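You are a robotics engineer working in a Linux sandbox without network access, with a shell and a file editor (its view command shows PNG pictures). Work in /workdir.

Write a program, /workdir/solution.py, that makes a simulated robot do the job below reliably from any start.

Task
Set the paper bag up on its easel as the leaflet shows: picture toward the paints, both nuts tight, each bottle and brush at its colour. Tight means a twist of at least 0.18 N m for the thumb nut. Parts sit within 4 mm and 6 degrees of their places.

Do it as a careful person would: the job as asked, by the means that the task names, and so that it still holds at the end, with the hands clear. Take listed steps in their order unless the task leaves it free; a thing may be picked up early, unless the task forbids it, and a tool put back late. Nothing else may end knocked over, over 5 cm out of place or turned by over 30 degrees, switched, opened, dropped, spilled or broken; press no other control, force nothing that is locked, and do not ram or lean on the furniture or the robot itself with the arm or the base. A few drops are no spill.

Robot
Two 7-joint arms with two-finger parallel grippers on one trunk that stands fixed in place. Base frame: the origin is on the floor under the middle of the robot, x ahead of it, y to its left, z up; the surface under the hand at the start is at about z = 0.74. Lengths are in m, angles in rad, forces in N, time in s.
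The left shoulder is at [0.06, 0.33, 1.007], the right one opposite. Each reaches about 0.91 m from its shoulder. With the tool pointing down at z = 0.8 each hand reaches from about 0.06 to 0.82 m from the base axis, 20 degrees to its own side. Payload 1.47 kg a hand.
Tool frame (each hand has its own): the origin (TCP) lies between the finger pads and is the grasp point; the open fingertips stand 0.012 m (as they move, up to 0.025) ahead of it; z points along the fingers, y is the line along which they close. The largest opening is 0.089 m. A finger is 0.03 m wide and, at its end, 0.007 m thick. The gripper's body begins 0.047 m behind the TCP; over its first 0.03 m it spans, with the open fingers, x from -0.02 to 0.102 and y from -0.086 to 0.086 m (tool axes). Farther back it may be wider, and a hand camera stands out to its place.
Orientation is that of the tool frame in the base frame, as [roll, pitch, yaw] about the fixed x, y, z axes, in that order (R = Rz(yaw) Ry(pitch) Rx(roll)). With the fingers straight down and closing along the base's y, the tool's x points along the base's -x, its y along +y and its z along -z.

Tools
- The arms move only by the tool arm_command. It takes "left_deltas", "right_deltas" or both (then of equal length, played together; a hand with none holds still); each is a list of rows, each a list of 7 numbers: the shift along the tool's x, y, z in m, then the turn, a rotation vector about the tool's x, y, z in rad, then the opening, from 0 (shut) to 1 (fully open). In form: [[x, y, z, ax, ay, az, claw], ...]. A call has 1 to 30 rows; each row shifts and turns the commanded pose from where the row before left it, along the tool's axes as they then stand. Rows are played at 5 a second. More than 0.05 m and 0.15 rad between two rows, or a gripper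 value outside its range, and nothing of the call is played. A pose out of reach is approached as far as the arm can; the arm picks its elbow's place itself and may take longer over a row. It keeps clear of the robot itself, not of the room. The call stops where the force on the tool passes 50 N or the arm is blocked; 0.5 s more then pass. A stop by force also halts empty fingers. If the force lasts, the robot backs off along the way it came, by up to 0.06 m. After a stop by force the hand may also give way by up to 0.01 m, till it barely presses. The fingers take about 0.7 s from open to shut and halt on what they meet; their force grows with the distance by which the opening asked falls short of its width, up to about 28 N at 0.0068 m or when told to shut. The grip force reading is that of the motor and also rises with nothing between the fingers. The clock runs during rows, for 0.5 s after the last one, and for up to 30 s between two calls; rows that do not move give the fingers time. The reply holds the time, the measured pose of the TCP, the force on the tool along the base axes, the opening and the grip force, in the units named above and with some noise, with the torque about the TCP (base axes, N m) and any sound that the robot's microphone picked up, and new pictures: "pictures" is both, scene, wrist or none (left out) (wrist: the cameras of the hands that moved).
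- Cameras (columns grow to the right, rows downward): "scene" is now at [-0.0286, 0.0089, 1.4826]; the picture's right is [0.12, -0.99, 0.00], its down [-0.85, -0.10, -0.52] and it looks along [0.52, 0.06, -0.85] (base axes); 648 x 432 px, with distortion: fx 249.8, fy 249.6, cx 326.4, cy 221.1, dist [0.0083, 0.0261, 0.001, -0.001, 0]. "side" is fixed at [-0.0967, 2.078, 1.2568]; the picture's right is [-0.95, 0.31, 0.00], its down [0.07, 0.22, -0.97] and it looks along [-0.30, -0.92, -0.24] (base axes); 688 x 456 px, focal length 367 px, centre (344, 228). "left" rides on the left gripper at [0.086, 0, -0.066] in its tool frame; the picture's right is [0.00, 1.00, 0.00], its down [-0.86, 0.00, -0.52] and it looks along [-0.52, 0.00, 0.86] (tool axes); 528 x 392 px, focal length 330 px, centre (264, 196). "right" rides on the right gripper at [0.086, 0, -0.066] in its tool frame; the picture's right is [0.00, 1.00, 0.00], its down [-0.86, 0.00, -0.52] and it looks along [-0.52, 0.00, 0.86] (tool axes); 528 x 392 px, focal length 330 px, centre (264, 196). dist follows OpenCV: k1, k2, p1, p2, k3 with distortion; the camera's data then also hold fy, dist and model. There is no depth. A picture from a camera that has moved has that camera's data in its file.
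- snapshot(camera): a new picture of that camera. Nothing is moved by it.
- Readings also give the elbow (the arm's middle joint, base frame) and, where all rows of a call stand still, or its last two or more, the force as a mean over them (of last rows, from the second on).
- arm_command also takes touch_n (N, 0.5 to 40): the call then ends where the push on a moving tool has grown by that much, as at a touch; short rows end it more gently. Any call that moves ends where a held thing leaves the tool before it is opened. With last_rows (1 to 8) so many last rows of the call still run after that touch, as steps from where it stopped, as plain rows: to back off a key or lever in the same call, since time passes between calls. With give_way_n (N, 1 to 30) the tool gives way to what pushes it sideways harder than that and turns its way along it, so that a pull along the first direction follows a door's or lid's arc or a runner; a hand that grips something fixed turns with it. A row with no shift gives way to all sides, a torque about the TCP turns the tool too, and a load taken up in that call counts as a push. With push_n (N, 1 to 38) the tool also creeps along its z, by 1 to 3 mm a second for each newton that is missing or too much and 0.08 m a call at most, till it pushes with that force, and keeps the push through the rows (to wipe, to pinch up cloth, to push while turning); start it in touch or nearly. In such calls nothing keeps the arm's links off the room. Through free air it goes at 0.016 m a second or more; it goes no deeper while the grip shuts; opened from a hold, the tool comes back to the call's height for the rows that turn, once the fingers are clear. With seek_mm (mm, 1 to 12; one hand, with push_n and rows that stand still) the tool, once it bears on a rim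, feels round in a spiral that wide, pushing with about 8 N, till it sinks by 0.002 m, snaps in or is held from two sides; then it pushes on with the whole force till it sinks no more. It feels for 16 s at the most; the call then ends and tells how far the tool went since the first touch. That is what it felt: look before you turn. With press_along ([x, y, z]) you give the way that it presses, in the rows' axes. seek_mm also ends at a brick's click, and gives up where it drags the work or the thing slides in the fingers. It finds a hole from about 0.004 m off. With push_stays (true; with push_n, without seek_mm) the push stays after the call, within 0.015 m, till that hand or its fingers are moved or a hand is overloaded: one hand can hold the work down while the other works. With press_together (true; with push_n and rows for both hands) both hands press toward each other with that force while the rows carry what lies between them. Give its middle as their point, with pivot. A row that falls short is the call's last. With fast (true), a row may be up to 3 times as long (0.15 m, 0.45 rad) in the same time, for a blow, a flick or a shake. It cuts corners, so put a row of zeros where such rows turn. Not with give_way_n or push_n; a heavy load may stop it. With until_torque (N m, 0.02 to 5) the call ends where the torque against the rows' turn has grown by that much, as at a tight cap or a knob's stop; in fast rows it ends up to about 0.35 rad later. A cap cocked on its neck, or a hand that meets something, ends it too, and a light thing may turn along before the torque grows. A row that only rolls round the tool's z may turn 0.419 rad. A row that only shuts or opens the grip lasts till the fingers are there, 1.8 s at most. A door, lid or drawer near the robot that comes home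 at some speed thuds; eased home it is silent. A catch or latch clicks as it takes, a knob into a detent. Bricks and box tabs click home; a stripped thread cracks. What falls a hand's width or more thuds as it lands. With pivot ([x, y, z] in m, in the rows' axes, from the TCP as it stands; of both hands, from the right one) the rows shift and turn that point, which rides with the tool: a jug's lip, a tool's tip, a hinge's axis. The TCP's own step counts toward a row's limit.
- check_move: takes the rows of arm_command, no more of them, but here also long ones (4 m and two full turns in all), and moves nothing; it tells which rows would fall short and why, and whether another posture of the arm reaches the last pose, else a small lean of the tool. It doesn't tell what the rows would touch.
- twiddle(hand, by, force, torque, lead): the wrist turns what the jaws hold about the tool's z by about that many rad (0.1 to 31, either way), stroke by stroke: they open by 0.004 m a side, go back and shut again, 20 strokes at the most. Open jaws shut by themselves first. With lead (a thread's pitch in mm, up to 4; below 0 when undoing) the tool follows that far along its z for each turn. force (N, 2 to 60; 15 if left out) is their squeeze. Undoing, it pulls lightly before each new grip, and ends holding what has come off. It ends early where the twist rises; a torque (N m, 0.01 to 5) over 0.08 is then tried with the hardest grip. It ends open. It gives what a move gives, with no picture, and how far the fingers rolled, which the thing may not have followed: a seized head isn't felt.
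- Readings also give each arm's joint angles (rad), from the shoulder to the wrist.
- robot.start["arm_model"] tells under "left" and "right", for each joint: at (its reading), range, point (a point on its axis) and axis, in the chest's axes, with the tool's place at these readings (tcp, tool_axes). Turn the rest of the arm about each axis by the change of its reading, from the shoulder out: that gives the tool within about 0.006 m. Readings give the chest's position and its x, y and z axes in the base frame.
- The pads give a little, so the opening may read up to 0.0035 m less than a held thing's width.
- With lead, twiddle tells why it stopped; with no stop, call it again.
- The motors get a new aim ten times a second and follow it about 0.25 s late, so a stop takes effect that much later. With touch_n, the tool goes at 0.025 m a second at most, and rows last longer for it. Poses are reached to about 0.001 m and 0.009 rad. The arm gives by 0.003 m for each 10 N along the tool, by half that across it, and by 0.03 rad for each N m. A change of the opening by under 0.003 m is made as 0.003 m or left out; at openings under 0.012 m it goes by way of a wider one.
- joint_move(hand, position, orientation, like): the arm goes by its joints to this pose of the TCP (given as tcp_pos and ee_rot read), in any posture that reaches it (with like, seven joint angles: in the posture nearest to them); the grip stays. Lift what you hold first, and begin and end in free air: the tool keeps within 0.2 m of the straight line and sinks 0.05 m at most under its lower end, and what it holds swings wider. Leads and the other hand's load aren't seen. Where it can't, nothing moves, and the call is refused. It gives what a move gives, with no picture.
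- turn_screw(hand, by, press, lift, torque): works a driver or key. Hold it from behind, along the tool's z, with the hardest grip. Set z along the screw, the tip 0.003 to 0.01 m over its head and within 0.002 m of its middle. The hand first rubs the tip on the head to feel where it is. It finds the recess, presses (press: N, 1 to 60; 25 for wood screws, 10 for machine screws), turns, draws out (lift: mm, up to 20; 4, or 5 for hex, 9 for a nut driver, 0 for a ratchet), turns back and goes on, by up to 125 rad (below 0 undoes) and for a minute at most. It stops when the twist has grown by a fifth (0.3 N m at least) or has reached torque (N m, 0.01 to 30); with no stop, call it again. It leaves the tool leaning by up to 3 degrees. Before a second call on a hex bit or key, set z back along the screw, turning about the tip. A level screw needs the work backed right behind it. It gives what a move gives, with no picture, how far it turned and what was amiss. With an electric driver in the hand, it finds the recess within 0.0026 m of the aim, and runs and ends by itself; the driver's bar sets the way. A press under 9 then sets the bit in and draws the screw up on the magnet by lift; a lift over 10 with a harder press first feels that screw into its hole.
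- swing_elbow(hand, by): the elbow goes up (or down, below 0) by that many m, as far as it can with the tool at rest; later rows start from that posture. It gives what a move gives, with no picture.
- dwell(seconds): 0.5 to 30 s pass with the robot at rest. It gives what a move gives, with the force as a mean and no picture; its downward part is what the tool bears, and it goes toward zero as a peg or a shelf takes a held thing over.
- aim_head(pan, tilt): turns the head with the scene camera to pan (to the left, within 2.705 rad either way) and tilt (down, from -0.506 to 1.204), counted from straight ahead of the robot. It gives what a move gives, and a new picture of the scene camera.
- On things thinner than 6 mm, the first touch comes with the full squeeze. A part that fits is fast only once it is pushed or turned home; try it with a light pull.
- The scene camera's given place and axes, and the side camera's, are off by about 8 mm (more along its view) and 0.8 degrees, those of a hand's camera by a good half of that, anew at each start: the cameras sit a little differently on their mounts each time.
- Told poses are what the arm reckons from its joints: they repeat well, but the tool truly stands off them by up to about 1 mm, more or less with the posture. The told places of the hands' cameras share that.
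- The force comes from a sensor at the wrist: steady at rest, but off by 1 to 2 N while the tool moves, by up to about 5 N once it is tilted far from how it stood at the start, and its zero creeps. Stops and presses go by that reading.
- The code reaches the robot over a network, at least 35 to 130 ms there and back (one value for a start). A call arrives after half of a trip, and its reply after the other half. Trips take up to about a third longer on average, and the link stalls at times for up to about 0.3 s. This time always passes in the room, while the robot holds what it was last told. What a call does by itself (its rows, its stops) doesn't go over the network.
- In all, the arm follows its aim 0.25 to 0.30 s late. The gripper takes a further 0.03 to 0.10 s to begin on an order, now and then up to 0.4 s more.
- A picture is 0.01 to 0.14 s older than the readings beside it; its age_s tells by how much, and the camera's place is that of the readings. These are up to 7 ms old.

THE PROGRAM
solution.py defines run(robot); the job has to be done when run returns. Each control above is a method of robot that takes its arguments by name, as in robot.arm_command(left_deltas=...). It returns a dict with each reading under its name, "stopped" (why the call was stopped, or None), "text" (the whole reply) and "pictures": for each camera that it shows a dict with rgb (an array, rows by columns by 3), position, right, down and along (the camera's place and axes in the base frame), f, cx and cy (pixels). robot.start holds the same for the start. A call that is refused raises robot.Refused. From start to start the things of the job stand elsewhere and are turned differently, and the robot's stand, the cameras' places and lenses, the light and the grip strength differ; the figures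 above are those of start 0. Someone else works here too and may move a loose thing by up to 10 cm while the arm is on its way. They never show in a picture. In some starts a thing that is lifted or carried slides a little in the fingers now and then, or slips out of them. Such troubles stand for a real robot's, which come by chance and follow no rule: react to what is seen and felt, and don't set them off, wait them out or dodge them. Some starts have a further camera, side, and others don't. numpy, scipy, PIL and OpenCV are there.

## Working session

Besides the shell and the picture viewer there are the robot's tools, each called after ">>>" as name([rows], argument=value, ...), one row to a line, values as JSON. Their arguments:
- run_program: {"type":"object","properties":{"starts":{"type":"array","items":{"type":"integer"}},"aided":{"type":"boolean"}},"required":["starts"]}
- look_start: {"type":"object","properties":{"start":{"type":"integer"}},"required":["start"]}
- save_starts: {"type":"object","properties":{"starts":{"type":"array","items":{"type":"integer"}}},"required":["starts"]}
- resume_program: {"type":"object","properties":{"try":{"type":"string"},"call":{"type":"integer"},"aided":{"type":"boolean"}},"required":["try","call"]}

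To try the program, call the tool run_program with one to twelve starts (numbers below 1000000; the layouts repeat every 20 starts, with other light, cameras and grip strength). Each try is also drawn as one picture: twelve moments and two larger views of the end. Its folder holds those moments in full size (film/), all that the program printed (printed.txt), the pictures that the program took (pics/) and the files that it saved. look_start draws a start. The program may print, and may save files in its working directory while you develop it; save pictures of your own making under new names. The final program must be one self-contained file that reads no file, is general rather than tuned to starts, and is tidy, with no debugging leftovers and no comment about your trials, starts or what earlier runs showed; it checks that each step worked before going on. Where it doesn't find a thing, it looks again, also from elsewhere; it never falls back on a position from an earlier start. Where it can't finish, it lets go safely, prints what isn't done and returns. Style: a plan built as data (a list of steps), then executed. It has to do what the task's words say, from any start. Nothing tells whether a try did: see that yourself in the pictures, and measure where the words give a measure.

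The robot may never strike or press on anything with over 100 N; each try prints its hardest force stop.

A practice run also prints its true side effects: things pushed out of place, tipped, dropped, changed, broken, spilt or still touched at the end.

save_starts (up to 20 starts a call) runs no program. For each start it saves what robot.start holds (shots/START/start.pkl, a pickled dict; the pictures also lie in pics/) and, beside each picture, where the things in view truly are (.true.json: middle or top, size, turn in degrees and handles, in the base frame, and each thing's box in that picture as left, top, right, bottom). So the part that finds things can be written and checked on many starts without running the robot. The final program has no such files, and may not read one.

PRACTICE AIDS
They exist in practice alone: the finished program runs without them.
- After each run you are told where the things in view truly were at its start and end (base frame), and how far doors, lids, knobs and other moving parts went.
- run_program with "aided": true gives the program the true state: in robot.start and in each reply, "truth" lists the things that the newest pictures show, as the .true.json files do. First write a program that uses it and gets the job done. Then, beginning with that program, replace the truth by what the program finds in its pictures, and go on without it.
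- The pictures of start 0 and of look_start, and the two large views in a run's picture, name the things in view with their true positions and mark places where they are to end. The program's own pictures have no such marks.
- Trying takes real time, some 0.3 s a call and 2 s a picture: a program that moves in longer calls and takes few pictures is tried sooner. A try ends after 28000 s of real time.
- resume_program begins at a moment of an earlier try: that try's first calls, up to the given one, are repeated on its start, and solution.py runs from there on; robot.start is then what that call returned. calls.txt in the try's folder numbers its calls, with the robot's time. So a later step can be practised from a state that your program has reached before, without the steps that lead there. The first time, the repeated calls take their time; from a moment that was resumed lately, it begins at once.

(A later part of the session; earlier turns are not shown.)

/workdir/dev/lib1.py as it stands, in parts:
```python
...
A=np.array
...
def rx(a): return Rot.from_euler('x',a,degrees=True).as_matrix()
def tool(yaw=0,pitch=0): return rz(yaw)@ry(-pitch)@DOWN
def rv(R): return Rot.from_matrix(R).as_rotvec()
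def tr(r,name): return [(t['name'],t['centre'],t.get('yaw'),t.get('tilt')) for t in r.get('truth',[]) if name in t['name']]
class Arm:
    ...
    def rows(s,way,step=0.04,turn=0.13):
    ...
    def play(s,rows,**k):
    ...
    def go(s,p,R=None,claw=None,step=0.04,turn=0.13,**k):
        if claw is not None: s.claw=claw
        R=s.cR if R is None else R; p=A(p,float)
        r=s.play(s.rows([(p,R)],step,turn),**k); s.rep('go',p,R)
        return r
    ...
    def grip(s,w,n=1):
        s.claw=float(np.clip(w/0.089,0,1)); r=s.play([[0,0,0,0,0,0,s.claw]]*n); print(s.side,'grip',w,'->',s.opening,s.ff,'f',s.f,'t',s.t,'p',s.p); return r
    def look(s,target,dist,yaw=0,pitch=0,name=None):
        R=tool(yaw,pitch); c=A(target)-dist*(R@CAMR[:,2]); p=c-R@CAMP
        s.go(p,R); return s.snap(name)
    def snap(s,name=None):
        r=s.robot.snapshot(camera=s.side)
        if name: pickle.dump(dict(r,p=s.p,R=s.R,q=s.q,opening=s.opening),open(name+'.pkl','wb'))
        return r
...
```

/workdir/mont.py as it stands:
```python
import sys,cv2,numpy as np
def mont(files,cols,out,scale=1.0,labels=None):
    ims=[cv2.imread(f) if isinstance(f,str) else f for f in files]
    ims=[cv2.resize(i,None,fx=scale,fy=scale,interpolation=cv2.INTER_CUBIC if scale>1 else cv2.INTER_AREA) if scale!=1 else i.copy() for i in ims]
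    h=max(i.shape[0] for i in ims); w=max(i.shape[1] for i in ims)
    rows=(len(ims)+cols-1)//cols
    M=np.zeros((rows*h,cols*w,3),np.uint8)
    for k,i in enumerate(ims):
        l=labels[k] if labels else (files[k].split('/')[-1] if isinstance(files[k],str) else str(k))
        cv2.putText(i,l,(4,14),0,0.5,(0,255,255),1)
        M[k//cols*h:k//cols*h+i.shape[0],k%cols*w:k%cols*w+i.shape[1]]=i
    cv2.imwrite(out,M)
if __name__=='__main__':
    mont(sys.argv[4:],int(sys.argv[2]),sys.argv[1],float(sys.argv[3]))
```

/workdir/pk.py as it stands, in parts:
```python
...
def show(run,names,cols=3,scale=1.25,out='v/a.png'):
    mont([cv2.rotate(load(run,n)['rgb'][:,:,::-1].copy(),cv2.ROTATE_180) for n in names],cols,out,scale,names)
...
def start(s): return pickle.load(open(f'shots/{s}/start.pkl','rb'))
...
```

View /workdir/v/a.png

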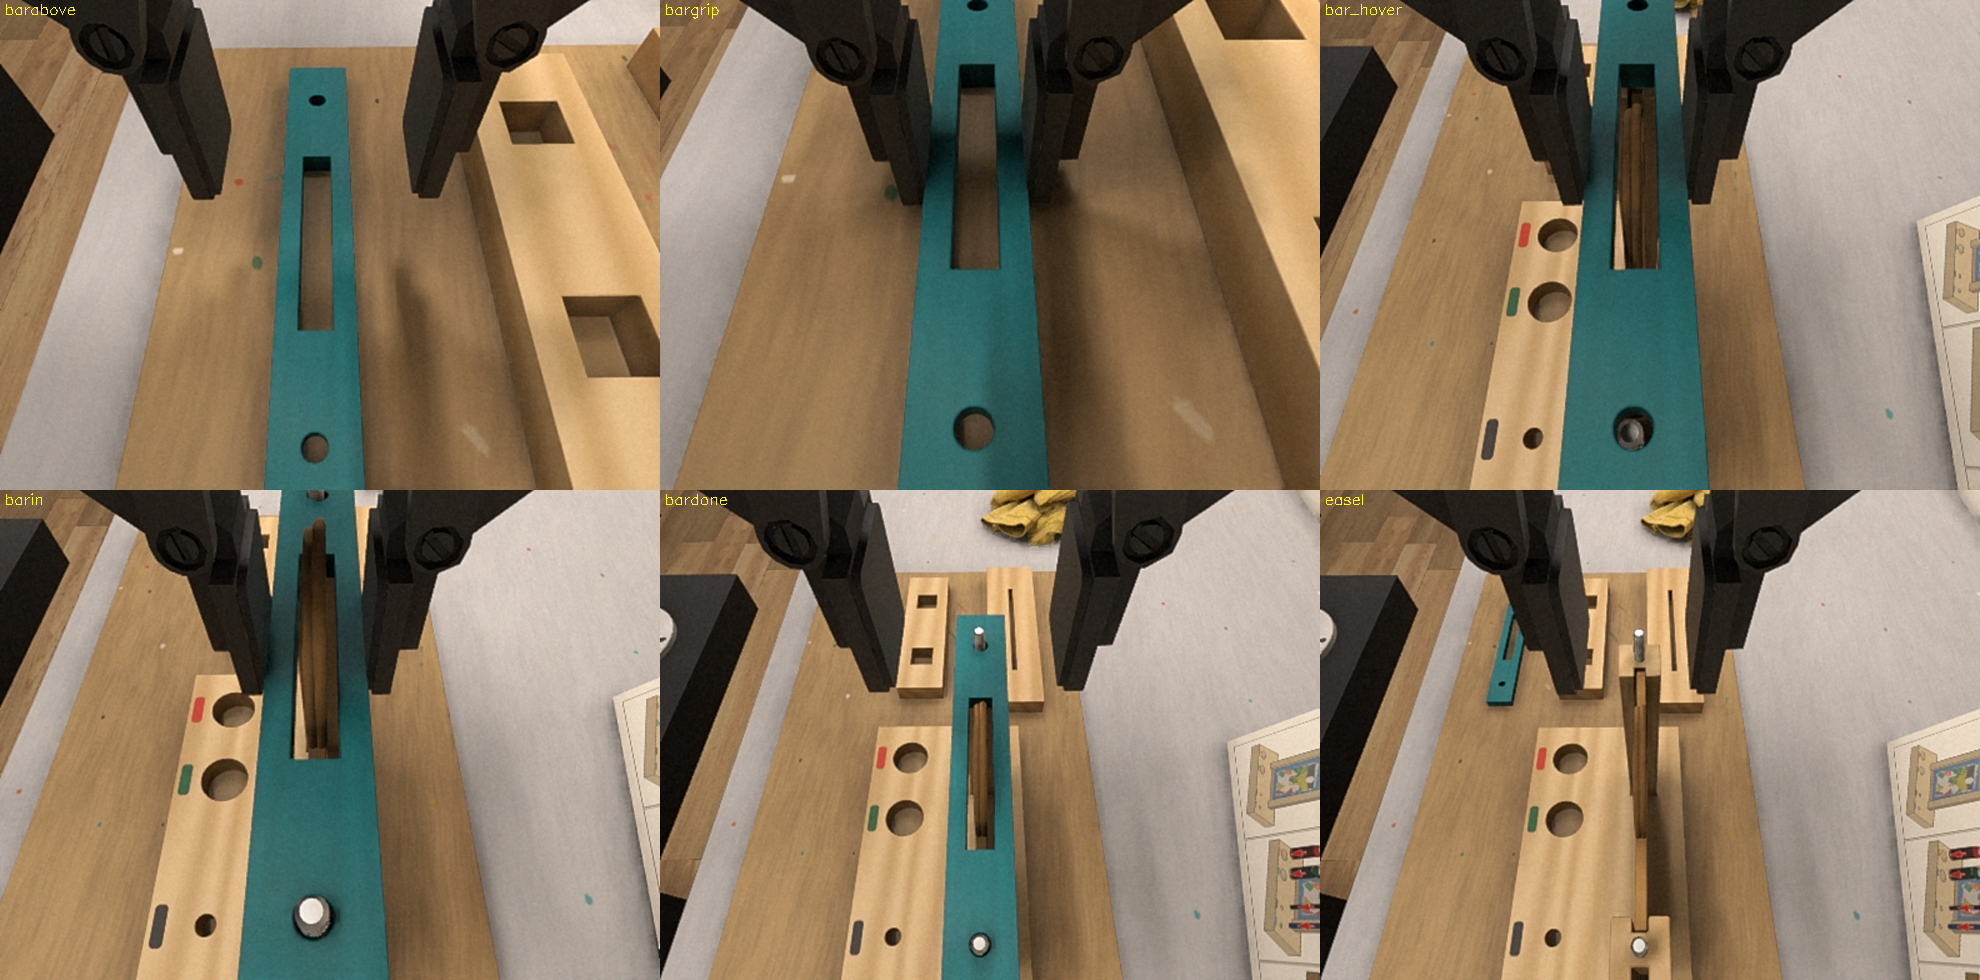

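View /workdir/v/b.png

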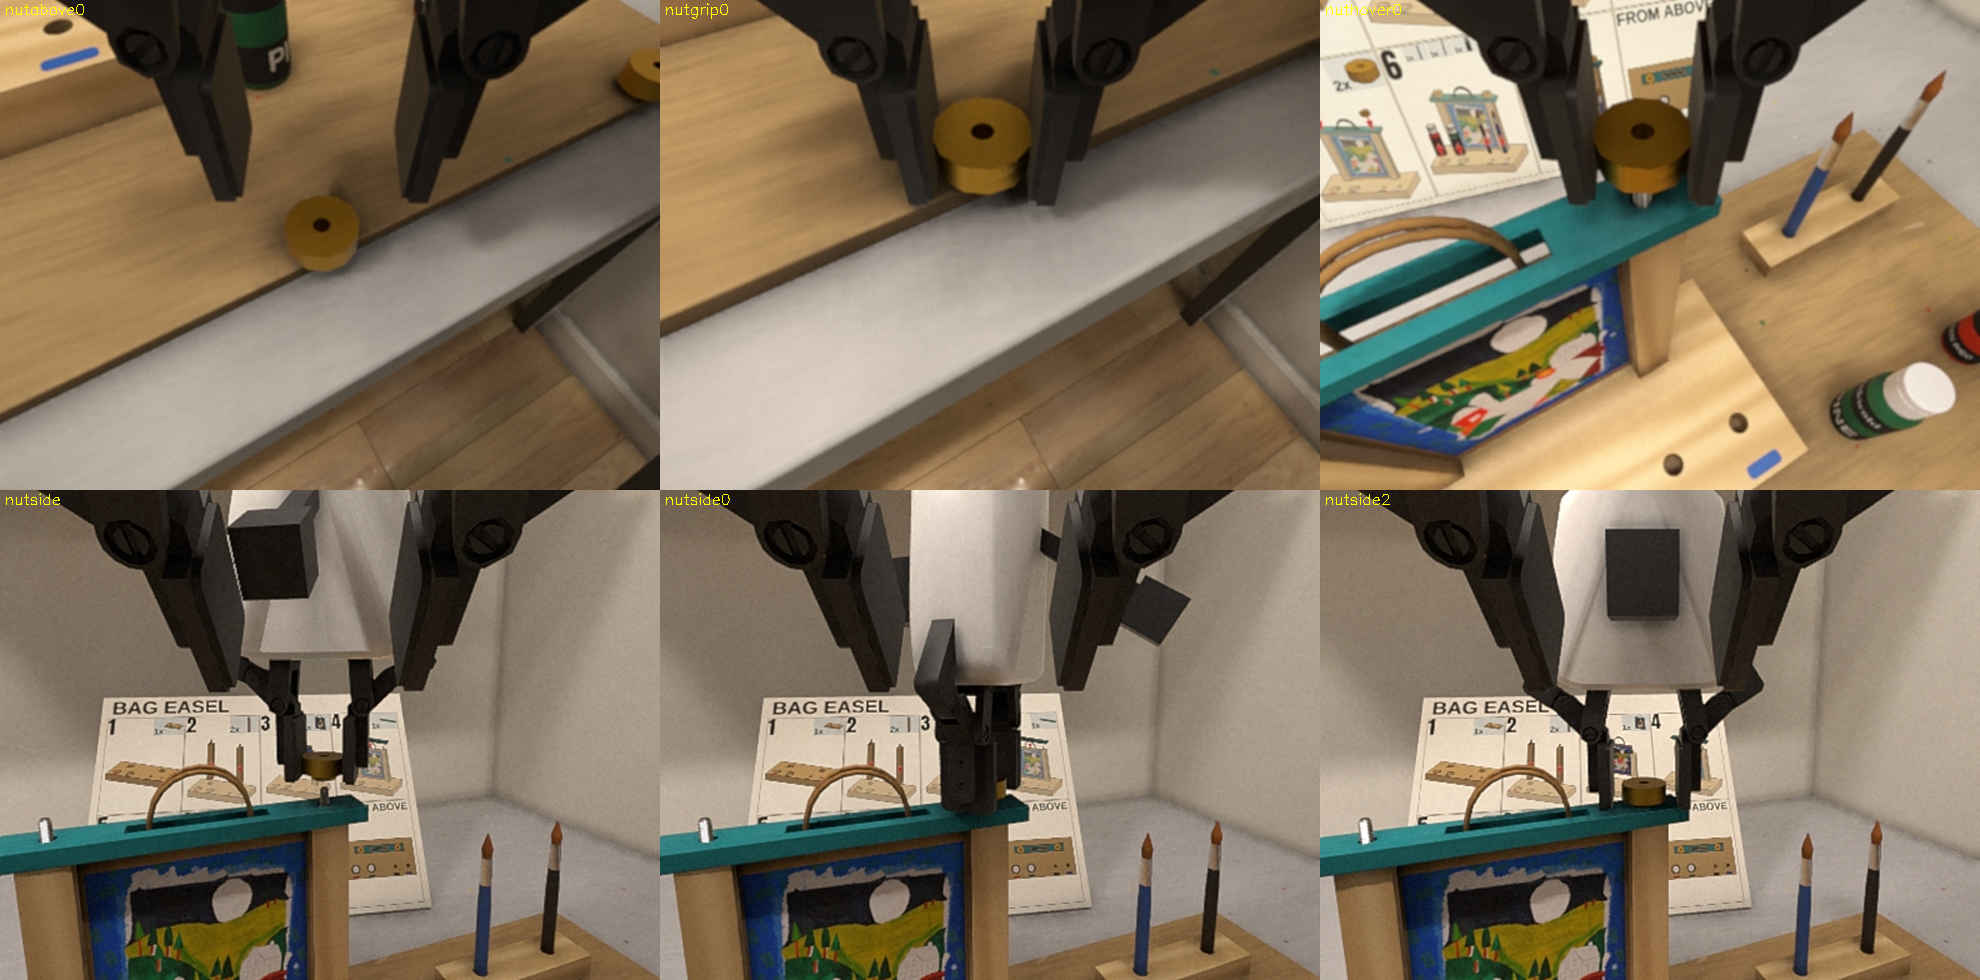

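```bash
cd /workdir; sed -n 58,76p runs/006_start12/calls.txt | tr '\n' ';'; cat > dev/e6.py <<'E'
def tail(r): return r['text'].split('head pan')[1][20:], r['stopped']
def insert(a,p,R,depth,name,touch=4):
    p=A(p)
    a.go(p+[0,0,depth+0.012],R)
    for k,d in enumerate([(0,0),(0,-1),(0,1),(1,0),(-1,0),(1,-1),(-1,-1),(1,1),(-1,1)]):
        o=A([*d,0])*1.3e-3
        a.go(p+o+[0,0,depth+0.004],R,step=0.004)
        e=(p+o-a.p)*[1,1,0]
        if k==0: a.snap(name+'_hover')
        a.go(p+o+e+[0,0,-0.01],R,step=0.004,touch_n=touch)
        if a.p[2]-p[2]<0.01: print('INSERTED',name,k,a.p[2]-p[2]); return True
        a.go(p+o+[0,0,depth+0.008],R)
    raise RuntimeError('no insert '+name)
def run(robot):
    L=Arm(robot,'left'); R=Arm(robot,'right')
    T=robot.start['truth']
    def get(n): return [t for t in T if n in t['name']][0]
    B=A(get('gift')['centre'])*[1,1,0]-[0.072,0.28,0]
    L.go([0.35,0.40,1.1],tool(30))
    for n,hy in (('red',0.1),('blue',-0.105)):
        P=A(get(n)['centre'])*[1,1,0]; z=0.855 if n=='red' else 0.87
        Rp=tool(-20)
        R.go(P+[0,0,1.0],Rp,claw=0.55); R.go(P+[0,0,z+0.06],Rp); R.snap(n+'_above')
        R.go(P+[0,0,z],Rp,step=0.02); R.grip(0); R.snap(n+'_grip')
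        R.go(P+[0,0,z+0.13],Rp)
        H=B+[-0.035,hy,0]
        R.go(H+[0,0,z+0.13],tool())
        z0=z+0.779-(0.749 if n=='red' else 0.753)
        R.go(H+[0,0,z0+0.02],tool())
        L.look(H+[0,0,0.86],0.22,-35,55,n+'_side')
        L.look(H+[0,0,0.82],0.13,-35,45,n+'_side2') if 0 else None
        L.go([0.35,0.40,1.1],tool(30))
        insert(R,H+[0,0,z0-0.02],tool(),0.02,n)
        R.grip(0.045); R.go(H+[0,0,1.02]); r=R.snap(n+'_done'); print(tr(r,n))
    R.go([0.40,-0.10,1.05],tool(0)); R.grip(0.089)
    L.look([0.40,-0.10,1.13],0.33,-90,59,'hand_a')
    R.go([0.40,-0.10,1.05],tool(-90)); L.snap('hand_b'); pickle.dump((R.p,R.R,R.opening),open('hand_b_r.pkl','wb'))
    R.grip(0.03); L.snap('hand_c')
    L.go([0.35,0.40,1.1],tool(30))
    R.go(B+[-0.12,0,1.0],tool(-90),claw=0)
    R.go(B+[-0.12,0,0.79],tool(-90))
    r=R.go(B+[-0.065,0,0.79],step=0.003,touch_n=20); print(tail(r)); r=robot.snapshot(camera='scene'); print(tr(r,'base'),tr(r,'board'))
    R.go(B+[-0.12,0,0.79]); R.go(B+[-0.12,0,1.0]); R.go([0.35,-0.4,1.1],tool(-30))
    G=B+[0.072,0.28,0]
    Rg=rx(-70)@tool(-90+360)
    L.go(G+[0,0.0,1.08],tool(100),claw=0.3); L.go(G+[0,0.0,1.08],tool(200)); L.go(G+[0,0.0,1.08],tool(270))
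    r=L.go(G+[0,0.02,1.05],Rg); print(tail(r))
    L.go(G+[0,0.02,0.958],Rg,step=0.02); L.grip(0); L.snap('handle')
    L.go(G+[0,0.02,1.03],Rg,step=0.02)
    R.go([0.35,-0.1,1.1],tool(0)); r=R.look(G+[0,0.02,0.98],0.33,45,50,'handle_side'); print(tr(r,'gift'))
    r=L.go([0.9,0.3,1.1]); print(r['text'])
E
cat dev/lib1.py dev/e6.py > solution.py
```

```text
58 93.9 s snapshot;59 95.5 s arm_command;60 96.7 s arm_command;61 96.8 s snapshot;62 98.8 s arm_command;63 101.4 s arm_command;64 104.0 s arm_command;65 104.1 s snapshot;66 107.5 s arm_command;67 107.6 s snapshot;68 111.2 s arm_command;69 111.2 s snapshot;70 176.4 s twiddle;71 176.4 s snapshot;72 237.4 s twiddle;73 237.4 s snapshot;74 261.6 s twiddle;75 261.7 s snapshot;76 262.9 s arm_command;
```

>>> run_program(starts=[12], aided=true)

```text
start 12: the program ran to its end; ended at 108 s after 67 calls; force stops 0; side effects: none; picture: runs/007_start12/film.png
truly, at the start (base frame, m): grooved upright middle [0.443, 0.371, 0.859], turned -90.0 degrees; grooved upright middle [0.443, 0.281, 0.859], turned -90.0 degrees; half painted gift bag middle [0.55, 0.326, 0.86], turned -90.0 degrees; slotted bar middle [0.353, 0.326, 0.754], turned -90.0 degrees; barn red craft bottle middle [0.404, -0.254, 0.799], turned -122.0 degrees; pine craft bottle middle [0.407, -0.14, 0.799], turned 61.0 degrees; black mop brush middle [0.548, -0.269, 0.828], turned -90.0 degrees; blue mop brush middle [0.548, -0.189, 0.828], turned -90.0 degrees; thumb nut middle [0.298, -0.117, 0.756], turned 68.0 degrees; thumb nut middle [0.3, -0.305, 0.756], turned 106.0 degrees; easel base middle [0.478, 0.046, 0.764], turned -90.0 degrees; easel work board middle [0.458, 0.046, 0.755], turned -90.0 degrees; bag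 easel leaflet middle [0.824, -0.047, 0.873], turned -102.0 degrees
truly, at the end (base frame, m): grooved upright middle [0.443, 0.371, 0.859], turned -90.0 degrees; grooved upright middle [0.443, 0.281, 0.859], turned -90.0 degrees; half painted gift bag middle [0.55, 0.326, 0.86], turned -90.0 degrees; slotted bar middle [0.353, 0.326, 0.754], turned -90.0 degrees; barn red craft bottle middle [0.457, 0.148, 0.809], turned -101.0 degrees; pine craft bottle middle [0.407, -0.14, 0.799], turned 61.0 degrees; black mop brush middle [0.548, -0.269, 0.828], turned -90.0 degrees; blue mop brush middle [0.458, -0.059, 0.834], turned -74.0 degrees; thumb nut middle [0.298, -0.117, 0.756], turned 68.0 degrees; thumb nut middle [0.3, -0.305, 0.756], turned 106.0 degrees; painted t-shirt middle [0.627, 0.623, 0.772], its own corners (two of the hem, then the upper outer ends) [[0.623, 0.702, 0.741], [0.631, 0.63, 0.741], [0.529, 0.574, 0.741], [0.704, 0.678, 0.741]], the middle of its top edge [0.605, 0.539, 0.745], 20% lying open; easel work board middle [0.458, 0.046, 0.755], turned -90.0 degrees; easel base middle [0.492, 0.047, 0.764], turned -90.0 degrees
.8] [ 0.86 11.36 11.63] f [ 0.2  0.1 -0.3] t [-0.03  0.03  0.01] o 0.027 q [ 2.17 -1.1  -1.21  1.26 -1.07  2.2  -0.67]
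l go [0.55  0.326 1.08 ] err [ 4.2 76.8 -0.5] [ 0.7  11.27 11.68] f [-0.2  0.1  0.3] t [-0.03 -0.02  0.02] o 0.027 q [ 2.1  -0.91 -1.41  1.29 -0.86  2.04  0.98]
l go [0.55  0.326 1.08 ] err [ 4.3 76.8 -1.3] [ 0.36 11.2  11.69] f [-0.4 -0.1 -0.2] t [ 0.   -0.04  0.  ] o 0.027 q [ 2.08 -0.75 -1.59  1.31 -0.69  1.92  2.11]
l go [0.55  0.346 1.05 ] err [-5.7 75.9  0.9] [ 0.67 11.53 11.58] f [-0.9 -0.7  0.4] t [ 0.09 -0.03  0.14] o 0.027 q [ 1.52 -1.43 -1.39  1.74 -0.24  1.38  2.03]
('2]', None)
l go [0.55  0.346 0.958] err [-24.   74.8   2. ] [ 0.63 11.61 11.48] f [-0.5 -1.1  0.3] t [ 0.09 -0.02  0.08] o 0.027 q [ 1.43 -1.52 -1.52  1.88 -0.33  1.3   1.92]
left grip 0 -> 0.0 22.6 f [-0.6 -1.   0.5] t [ 0.12 -0.02  0.08] p [0.526  0.4209 0.9602]
l go [0.55  0.346 1.03 ] err [-9.7 76.7  0.4] [ 0.69 11.6  11.59] f [-0.5 -0.5  0.1] t [ 0.03 -0.04  0.09] o 0.0 q [ 1.5  -1.46 -1.41  1.78 -0.27  1.36  2.01]
r go [ 0.35 -0.1   1.1 ] err [1.2 0.  0.1] [ 0.21  0.17 -0.03] f [ 0.  -0.3 -0.1] t [ 0.05 -0.01  0.  ] o 0.0 q [ 1.08 -0.38 -0.33  2.01 -0.11  1.49 -2.36]
r go [0.3943 0.1903 1.0541] err [ 0.3 -0.1  0.3] [ 0.03  0.16 -0.06] f [0.3 0.2 1.2] t [-0.08  0.12  0.03] o 0.0 q [ 1.14  0.03 -0.17  2.11 -0.79  0.19 -2.24]
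[('half painted gift bag', [0.55, 0.326, 0.86], -90.0, 1)]
l go [0.9 0.3 1.1] err [-183.9  134.6  -70. ] [ 0.66 11.53 11.7 ] f [-0.7 -0.8  0.3] t [ 0.09 -0.02  0.11] o 0.0 q [ 2.44 -1.4  -1.58  0.39 -0.27  1.8   1.86]
time: 108.3
left_tcp_pos: [0.7161, 0.4346, 1.03]
left_ee_rot: [-2.646, 1.143, 2.236]
left_wrist_force: [-0.7, -0.8, 0.3]
left_ft_torque: [0.09, -0.02, 0.11]
left_opening: 0.0
left_finger_force: 22.6
left_joint angles: [2.436, -1.4, -1.585, 0.386, -0.272, 1.798, 1.862]
left_elbow: [0.314, 0.477, 1.0561]
left hand out of reach, approached as far as the arm can: row 5 (row 5: the arm is stretched; short by 0.024 m and 0.0 rad)
right_tcp_pos: [0.395, 0.1895, 1.0544]
right_ee_rot: [3.138, 0.871, -2.361]
right_wrist_force: [0.4, 0.2, 1.4]
right_ft_torque: [-0.09, 0.14, 0.04]
right_opening: 0.0
right_finger_force: 22.4
right_joint angles: [1.138, 0.033, -0.173, 2.114, -0.791, 0.188, -2.236]
right_elbow: [0.0939, -0.2782, 1.2979]
left joints allow a turn about the tool's z of: [4.887, -1.222]
chest position: [-0.0001, 0.0001, 1.007]
chest axes: [[1.0, -0.0001, 0.0], [0.0001, 1.0, 0.0], [0.0, 0.0, 1.0]]
head pan, tilt: [0.072, 0.962]
```

```bash
cd /workdir; D=$(ls -t runs | head -1); echo $D; grep -v '^[lr] go' runs/$D/printed.txt | cut -c1-330 | head -30;  python3 -c "
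from pk import *
show('$D',['red_above','red_hover','red_side','blue_above','blue_hover','blue_side'])
show('$D',['hand_a','hand_b','hand_c','handle','handle_side'],out='v/b.png')
"
```

```text
007_start12
right grip 0 -> 0.0239 28.0 f [-0.4 -0.4  0.3] t [-0.03  0.    0.  ] p [ 0.4038 -0.2538  0.8552]
STOPPED stopped in row 9 (right hand): the force on the tool changed by as muc
INSERTED red 0 0.0009000000000001229
right grip 0.045 -> 0.0452 0.1 f [ 0.  -0.3  0.1] t [0.05 0.   0.  ] p [0.4435 0.146  0.866 ]
[('barn red craft bottle', [0.443, 0.147, 0.809], -102.0, 0)]
right grip 0 -> 0.011 28.5 f [ 0.  -0.3 -0.1] t [ 0.04 -0.01  0.01] p [ 0.5482 -0.1887  0.8701]
STOPPED stopped in row 9 (right hand): the force on the tool changed by as muc
INSERTED blue 0 -0.00029999999999996696
right grip 0.045 -> 0.0448 0.0 f [-0.1 -0.2 -0.2] t [ 0.03 -0.01  0.01] p [ 0.4431 -0.0585  0.8757]
[('blue mop brush', [0.443, -0.059, 0.834], -72.0, 0)]
right grip 0.089 -> 0.0889 0.1 f [-0.1 -0.4  0.1] t [ 0.07 -0.01  0.  ] p [ 0.4005 -0.0992  1.0502]
right grip 0.03 -> 0.0296 0.1 f [-0.3 -0.3 -0.1] t [ 0.04 -0.03  0.01] p [ 0.4001 -0.0991  1.0507]
('2]', None)
[('easel base', [0.492, 0.047, 0.764], -90.0, 0)] [('easel work board', [0.458, 0.046, 0.755], -90.0, 0)]
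('2]', None)
left grip 0 -> 0.0 22.6 f [-0.6 -1.   0.5] t [ 0.12 -0.02  0.08] p [0.526  0.4209 0.9602]
[('half painted gift bag', [0.55, 0.326, 0.86], -90.0, 1)]
time: 108.3
left_tcp_pos: [0.7161, 0.4346, 1.03]
left_ee_rot: [-2.646, 1.143, 2.236]
left_wrist_force: [-0.7, -0.8, 0.3]
left_ft_torque: [0.09, -0.02, 0.11]
left_opening: 0.0
left_finger_force: 22.6
left_joint angles: [2.436, -1.4, -1.585, 0.386, -0.272, 1.798, 1.862]
left_elbow: [0.314, 0.477, 1.0561]
left hand out of reach, approached as far as the arm can: row 5 (row 5: the arm is stretched; short by 0.024 m and 0.0 rad)
right_tcp_pos: [0.395, 0.1895, 1.0544]
right_ee_rot: [3.138, 0.871, -2.361]
right_wrist_force: [0.4, 0.2, 1.4]
```

View /workdir/v/a.png

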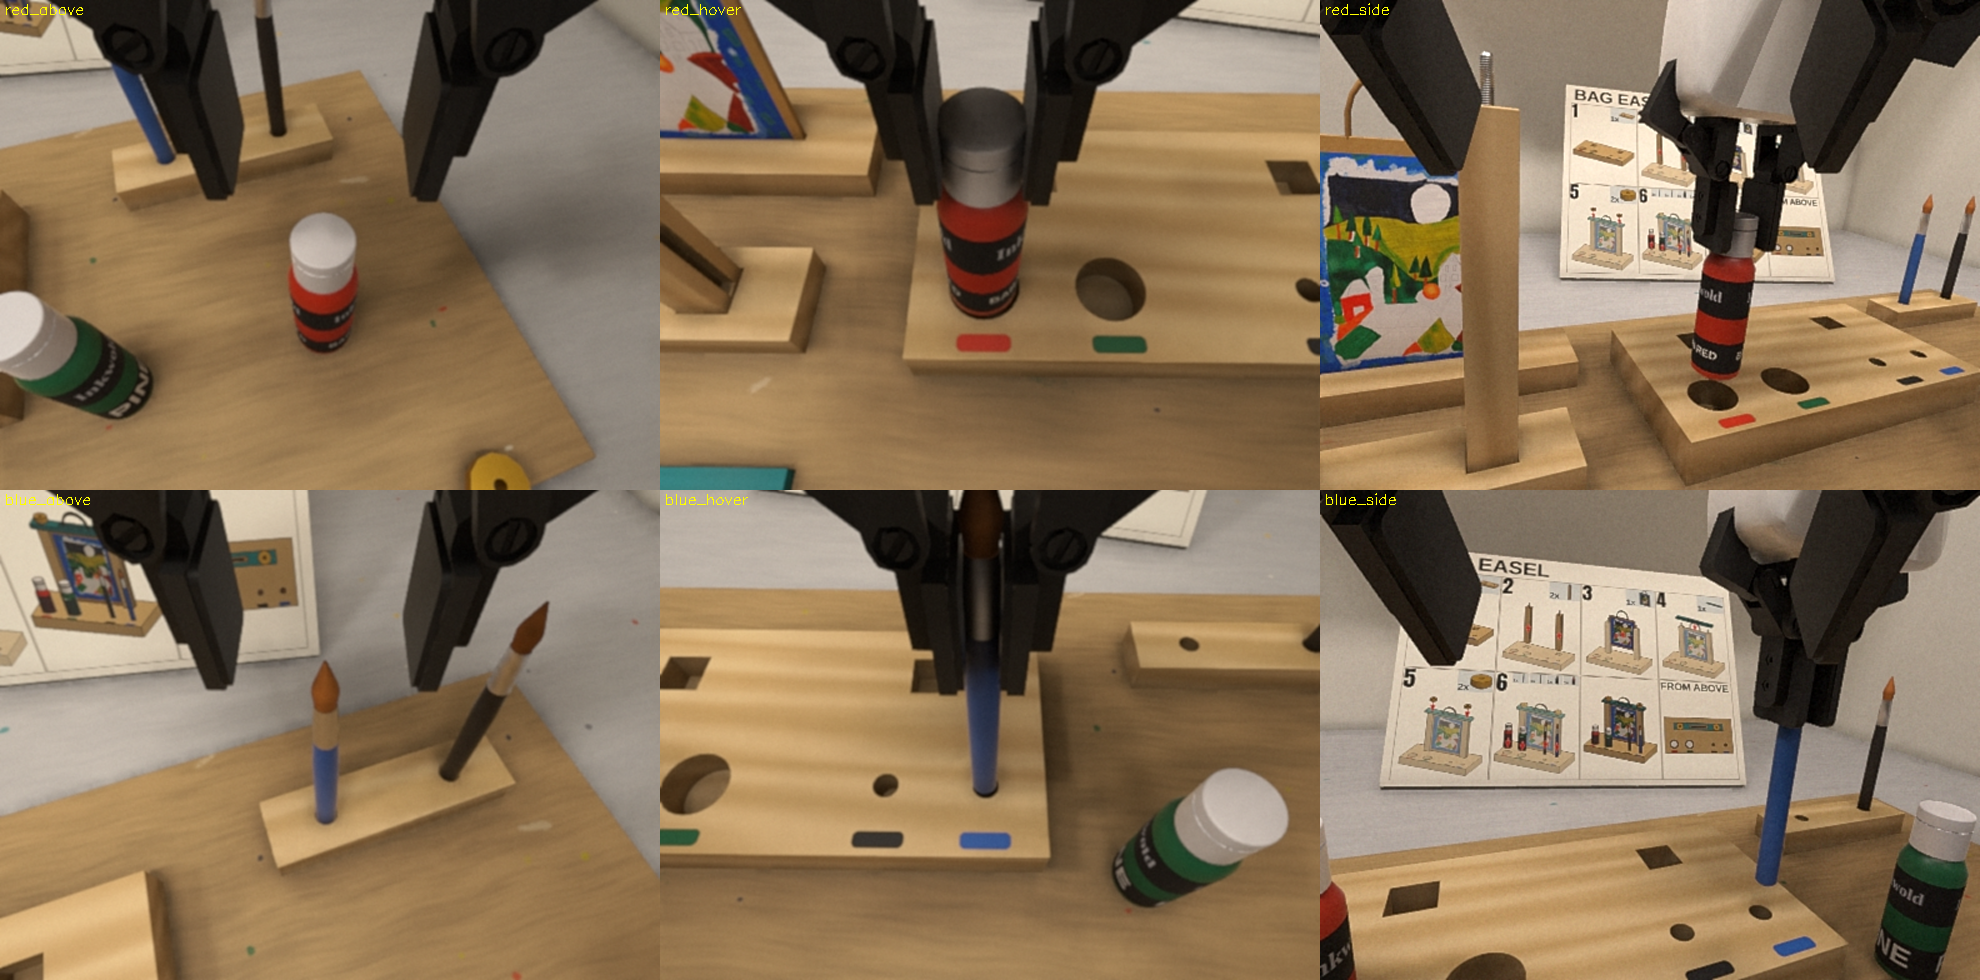

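View /workdir/v/b.png

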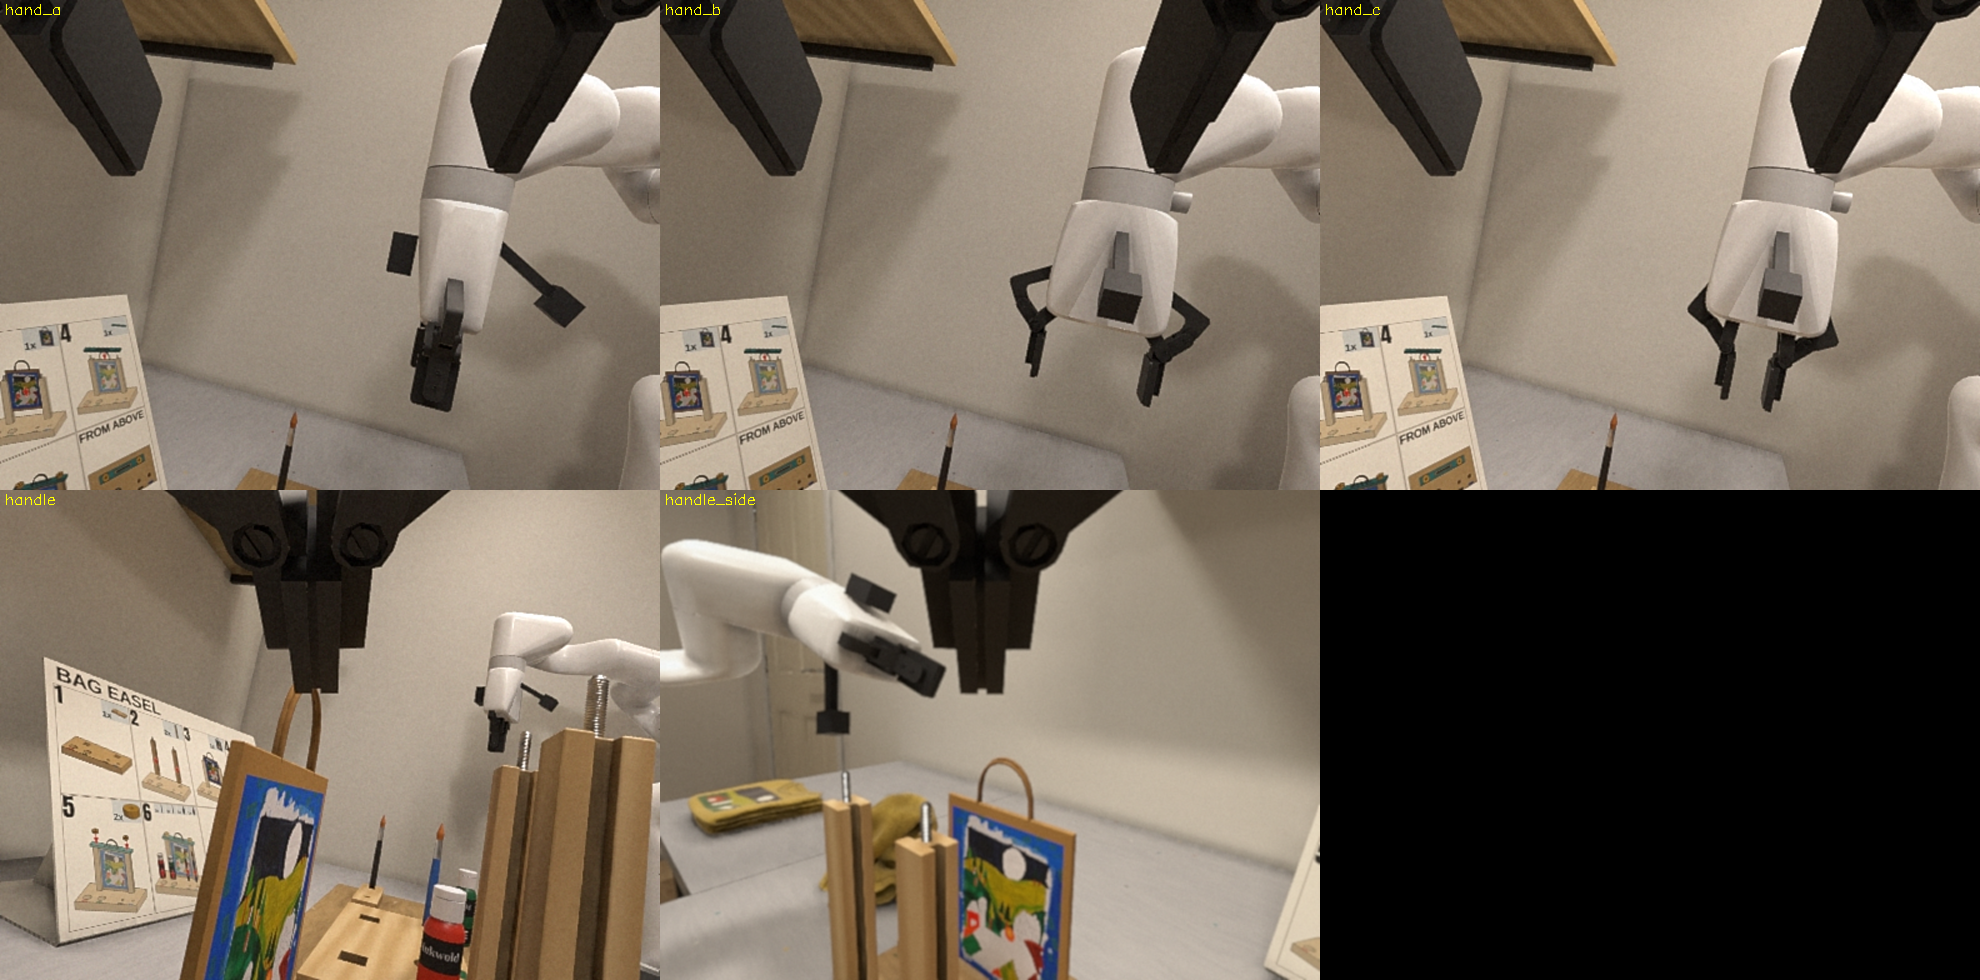

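```bash
cd /workdir; grep '^l go' runs/007_start12/printed.txt | cut -c1-200 | sed -n 8,13p; cat > dev/e7.py <<'E'
def tail(r): return r['text'].split('head pan')[1][20:], r['stopped'] and r['stopped'][:150]
def run(robot):
    L=Arm(robot,'left'); R=Arm(robot,'right'); R.claw=0
    S=A([0.513,-0.0275,0]); bottom=0.966; th=np.radians(20)
    def pose(yaw,bottom):
        Rt=tool(yaw,20); a=0.025-(0.010-0.0015-0.015*np.sin(th))/np.cos(th)
        return S+[0,0,bottom+0.010]-a*Rt[:,2],Rt
    R.grip(0.04)
    R.go(R.cp+[0,0,0.004]); R.go(*pose(0,bottom))
    L.snap('tilt0')
    turned=0; tight=False
    for k in range(24):
        R.grip(0)
        way=[pose(-a,bottom-0.001*(turned+a)/360) for a in np.linspace(0,135,9)[1:]]
        y0=rv(R.R@tool(0,20).T)[2]
        r=R.play(R.rows(way,turn=0.44),until_torque=0.2,fast=True)
        did=np.degrees(y0-rv(R.R@tool(0,20).T)[2]); turned+=did
        print('stroke',k,r['time'],round(did),round(turned),R.f,R.t,R.opening,tail(r))
        if r['stopped']:
            R.cp,R.cR=R.p,R.R; break
        R.claw=0.04/0.089
        r=R.play([[0,0,0,0,0,0,R.claw]]+R.rows([pose(-a,bottom-0.001*turned/360) for a in np.linspace(135,0,7)[1:]],turn=0.44),fast=True)
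        if k%4==0: r=L.snap(f'tilt_{k}'); print(tr(r,'nut')[0],tr(r,'base'))
    r=robot.dwell(seconds=0.5); print(r['right_ft_torque'])
    r=L.snap('tight'); print(tr(r,'nut')[0],tr(r,'base'),tr(r,'upright'))
    for tq in (0.25,0.4,0.6,0.9):
        R.grip(0.04); R.go(*pose(0,bottom-0.001*turned/360)); t0=R.t.copy(); R.grip(0)
        way=[pose(-a,bottom-0.001*turned/360) for a in np.linspace(0,60,31)[1:]]
        r=R.play(R.rows(way),until_torque=tq); R.cp,R.cR=R.p,R.R
        print('final',tq,r['time'],np.degrees(rv(R.R@tool(0,20).T)[2]),t0,R.t,R.opening,tail(r))
        r=L.snap('tight'); print(tr(r,'nut')[0],tr(r,'base'),tr(r,'upright'))
    R.grip(0.04); R.go(R.cp+[0,0,0.05])
E
cat dev/lib1.py dev/e7.py > solution.py
```

```text
l go [0.55  0.326 1.08 ] err [ 4.4 77.1 -0.8] [ 0.86 11.36 11.63] f [ 0.2  0.1 -0.3] t [-0.03  0.03  0.01] o 0.027 q [ 2.17 -1.1  -1.21  1.26 -1.07  2.2  -0.67]
l go [0.55  0.326 1.08 ] err [ 4.2 76.8 -0.5] [ 0.7  11.27 11.68] f [-0.2  0.1  0.3] t [-0.03 -0.02  0.02] o 0.027 q [ 2.1  -0.91 -1.41  1.29 -0.86  2.04  0.98]
l go [0.55  0.326 1.08 ] err [ 4.3 76.8 -1.3] [ 0.36 11.2  11.69] f [-0.4 -0.1 -0.2] t [ 0.   -0.04  0.  ] o 0.027 q [ 2.08 -0.75 -1.59  1.31 -0.69  1.92  2.11]
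l go [0.55  0.346 1.05 ] err [-5.7 75.9  0.9] [ 0.67 11.53 11.58] f [-0.9 -0.7  0.4] t [ 0.09 -0.03  0.14] o 0.027 q [ 1.52 -1.43 -1.39  1.74 -0.24  1.38  2.03]
l go [0.55  0.346 0.958] err [-24.   74.8   2. ] [ 0.63 11.61 11.48] f [-0.5 -1.1  0.3] t [ 0.09 -0.02  0.08] o 0.027 q [ 1.43 -1.52 -1.52  1.88 -0.33  1.3   1.92]
l go [0.55  0.346 1.03 ] err [-9.7 76.7  0.4] [ 0.69 11.6  11.59] f [-0.5 -0.5  0.1] t [ 0.03 -0.04  0.09] o 0.0 q [ 1.5  -1.46 -1.41  1.78 -0.27  1.36  2.01]
```

>>> resume_program(try="006_start12", call=68, aided=true)

```text
start 12: the program ran to its end; ended at 155 s after 30 calls; force stops 0; side effects: none; picture: runs/008_start12/film.png
truly, at the start (base frame, m): grooved upright middle [0.443, 0.371, 0.859], turned -90.0 degrees; grooved upright middle [0.443, 0.281, 0.859], turned -90.0 degrees; half painted gift bag middle [0.55, 0.326, 0.86], turned -90.0 degrees; slotted bar middle [0.353, 0.326, 0.754], turned -90.0 degrees; barn red craft bottle middle [0.404, -0.254, 0.799], turned -122.0 degrees; pine craft bottle middle [0.407, -0.14, 0.799], turned 61.0 degrees; black mop brush middle [0.548, -0.269, 0.828], turned -90.0 degrees; blue mop brush middle [0.548, -0.189, 0.828], turned -90.0 degrees; thumb nut middle [0.298, -0.117, 0.756], turned 68.0 degrees; thumb nut middle [0.3, -0.305, 0.756], turned 106.0 degrees; easel base middle [0.478, 0.046, 0.764], turned -90.0 degrees; easel work board middle [0.458, 0.046, 0.755], turned -90.0 degrees; bag easel leaflet middle [0.824, -0.047, 0.873], turned -102.0 degrees
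truly, at the end (base frame, m): grooved upright middle [0.513, 0.12, 0.865], turned -90.0 degrees; grooved upright middle [0.513, -0.027, 0.865], turned -90.0 degrees; half painted gift bag middle [0.514, 0.047, 0.886], turned -90.0 degrees; slotted bar middle [0.513, 0.046, 0.955], turned -89.0 degrees; barn red craft bottle middle [0.404, -0.254, 0.799], turned -122.0 degrees; pine craft bottle middle [0.407, -0.14, 0.799], turned 61.0 degrees; black mop brush middle [0.548, -0.269, 0.828], turned -90.0 degrees; blue mop brush middle [0.548, -0.189, 0.828], turned -90.0 degrees; thumb nut middle [0.513, -0.027, 0.973], turned -80.0 degrees; thumb nut middle [0.3, -0.305, 0.756], turned 106.0 degrees; easel base middle [0.478, 0.046, 0.764], turned -90.0 degrees; easel work board middle [0.458, 0.046, 0.755], turned -90.0 degrees; bag easel leaflet middle [0.824, -0.047, 0.873], turned -102.0 degrees
e', 'stopped in row 16 (right hand): the torque grew by the amount asked; the commanded pose is now the measured one')
('thumb nut', [0.518, -0.029, 0.973], -1.0, 1) [('easel base', [0.478, 0.046, 0.764], -90.0, 0)] [('grooved upright', [0.513, 0.119, 0.865], -90.0, 0), ('grooved upright', [0.515, -0.028, 0.865], -90.0, 1)]
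right grip 0.04 -> 0.0399 0.0 f [ 0.2 -0.5  0. ] t [0.06 0.02 0.03] p [ 0.5075 -0.024   1.0016]
r go [ 0.5057 -0.0275  0.9961] err [-2.6 13.9  5.8] [-1.44 -0.16 -5.83] f [ 2.6 29.1  3.2] t [-1.27  0.51 -3.89] o 0.0403 q [ 0.71  0.06  0.    1.95 -0.34  0.93 -2.15]
right grip 0 -> 0.0 20.7 f [ 1.2 30.3  7.6] t [-1.34  0.06 -4.12] p [ 0.5035 -0.0122  1.0062]
STOPPED stopped in row 17 (right hand): the torque grew by the amount asked; t
final 0.6 143.3 -27.42965216213473 [-1.27  0.51 -3.89] [0.08 0.06 0.04] 0.0 ('2]\nstopped in row 17 (right hand): the torque grew by the amount asked; the commanded pose is now the measured one', 'stopped in row 17 (right hand): the torque grew by the amount asked; the commanded pose is now the measured one')
('thumb nut', [0.52, -0.03, 0.973], -39.0, 2) [('easel base', [0.478, 0.046, 0.764], -90.0, 0)] [('grooved upright', [0.514, 0.119, 0.865], -90.0, 1), ('grooved upright', [0.516, -0.029, 0.865], -90.0, 2)]
right grip 0.04 -> 0.0399 0.0 f [-0.1 -0.3  0.1] t [ 0.06 -0.01  0.02] p [ 0.5067 -0.0214  1.0059]
r go [ 0.5057 -0.0275  0.9961] err [-3.1 15.1  6.7] [-1.97  0.15 -5.91] f [ 2.3 32.9  4.2] t [-1.47  0.62 -4.37] o 0.0399 q [ 0.69  0.07  0.03  1.93 -0.34  0.95 -2.15]
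right grip 0 -> 0.0 22.1 f [ 2.1 32.2  8.5] t [-1.46  0.41 -4.48] p [ 0.5029 -0.0124  1.0063]
STOPPED stopped in row 17 (right hand): the torque grew by the amount asked; t
final 0.9 152.2 -30.108015050982157 [-1.47  0.62 -4.37] [0.02 0.03 0.  ] 0.0 ('2]\nstopped in row 17 (right hand): the torque grew by the amount asked; the commanded pose is now the measured one', 'stopped in row 17 (right hand): the torque grew by the amount asked; the commanded pose is now the measured one')
('thumb nut', [0.52, -0.031, 0.973], -81.0, 2) [('easel base', [0.478, 0.046, 0.764], -90.0, 0)] [('grooved upright', [0.515, 0.119, 0.865], -90.0, 1), ('grooved upright', [0.516, -0.029, 0.865], -90.0, 2)]
right grip 0.04 -> 0.0399 0.0 f [ 0.  -0.2  0.2] t [0.03 0.   0.02] p [ 0.5068 -0.0221  1.0056]
r go [ 0.5068 -0.0221  1.0567] err [ 0.2 -0.2 -1.1] [ 0.12 -0.01  0.04] f [ 0.  -0.4  0. ] t [0.05 0.   0.01] o 0.0399 q [ 0.71  0.1   0.03  1.73 -0.36  1.2  -1.77]
```

```bash
cd /workdir; D=$(ls -t runs | head -1); echo $D; grep -v '^[lr] go\|grip\|STOPPED' runs/$D/printed.txt | cut -c1-330 | head -60
```

```text
008_start12
stroke 0 117.7 20 20 [0.3 0.5 1.6] [-0.06  0.04 -0.03] 0.0 ('2]\nstopped in row 3 (right hand): the torque grew by the amount asked; the commanded pose is now the measured one', 'stopped in row 3 (right hand): the torque grew by the amount asked; the commanded pose is now the measured one')
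[0.16, 0.03, 0.23]
('thumb nut', [0.512, -0.028, 0.973], 42.0, 0) [('easel base', [0.478, 0.046, 0.764], -90.0, 0)] [('grooved upright', [0.513, 0.12, 0.865], -90.0, 0), ('grooved upright', [0.513, -0.028, 0.865], -90.0, 0)]
final 0.25 126.7 -26.634259087723294 [-1.25  0.79 -3.6 ] [ 0.04 -0.06  0.08] 0.0 ('2]\nstopped in row 15 (right hand): the torque grew by the amount asked; the commanded pose is now the measured one', 'stopped in row 15 (right hand): the torque grew by the amount asked; the commanded pose is now the measured one')
('thumb nut', [0.522, -0.03, 0.973], 22.0, 3) [('easel base', [0.478, 0.046, 0.764], -90.0, 0)] [('grooved upright', [0.516, 0.119, 0.865], -90.0, 2), ('grooved upright', [0.517, -0.029, 0.865], -90.0, 3)]
final 0.4 134.8 -27.309401902609054 [-1.26  0.67 -3.84] [0.08 0.01 0.06] 0.0258 ('2]\nstopped in row 16 (right hand): the torque grew by the amount asked; the commanded pose is now the measured one', 'stopped in row 16 (right hand): the torque grew by the amount asked; the commanded pose is now the measured one')
('thumb nut', [0.518, -0.029, 0.973], -1.0, 1) [('easel base', [0.478, 0.046, 0.764], -90.0, 0)] [('grooved upright', [0.513, 0.119, 0.865], -90.0, 0), ('grooved upright', [0.515, -0.028, 0.865], -90.0, 1)]
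final 0.6 143.3 -27.42965216213473 [-1.27  0.51 -3.89] [0.08 0.06 0.04] 0.0 ('2]\nstopped in row 17 (right hand): the torque grew by the amount asked; the commanded pose is now the measured one', 'stopped in row 17 (right hand): the torque grew by the amount asked; the commanded pose is now the measured one')
('thumb nut', [0.52, -0.03, 0.973], -39.0, 2) [('easel base', [0.478, 0.046, 0.764], -90.0, 0)] [('grooved upright', [0.514, 0.119, 0.865], -90.0, 1), ('grooved upright', [0.516, -0.029, 0.865], -90.0, 2)]
final 0.9 152.2 -30.108015050982157 [-1.47  0.62 -4.37] [0.02 0.03 0.  ] 0.0 ('2]\nstopped in row 17 (right hand): the torque grew by the amount asked; the commanded pose is now the measured one', 'stopped in row 17 (right hand): the torque grew by the amount asked; the commanded pose is now the measured one')
('thumb nut', [0.52, -0.031, 0.973], -81.0, 2) [('easel base', [0.478, 0.046, 0.764], -90.0, 0)] [('grooved upright', [0.515, 0.119, 0.865], -90.0, 1), ('grooved upright', [0.516, -0.029, 0.865], -90.0, 2)]
```

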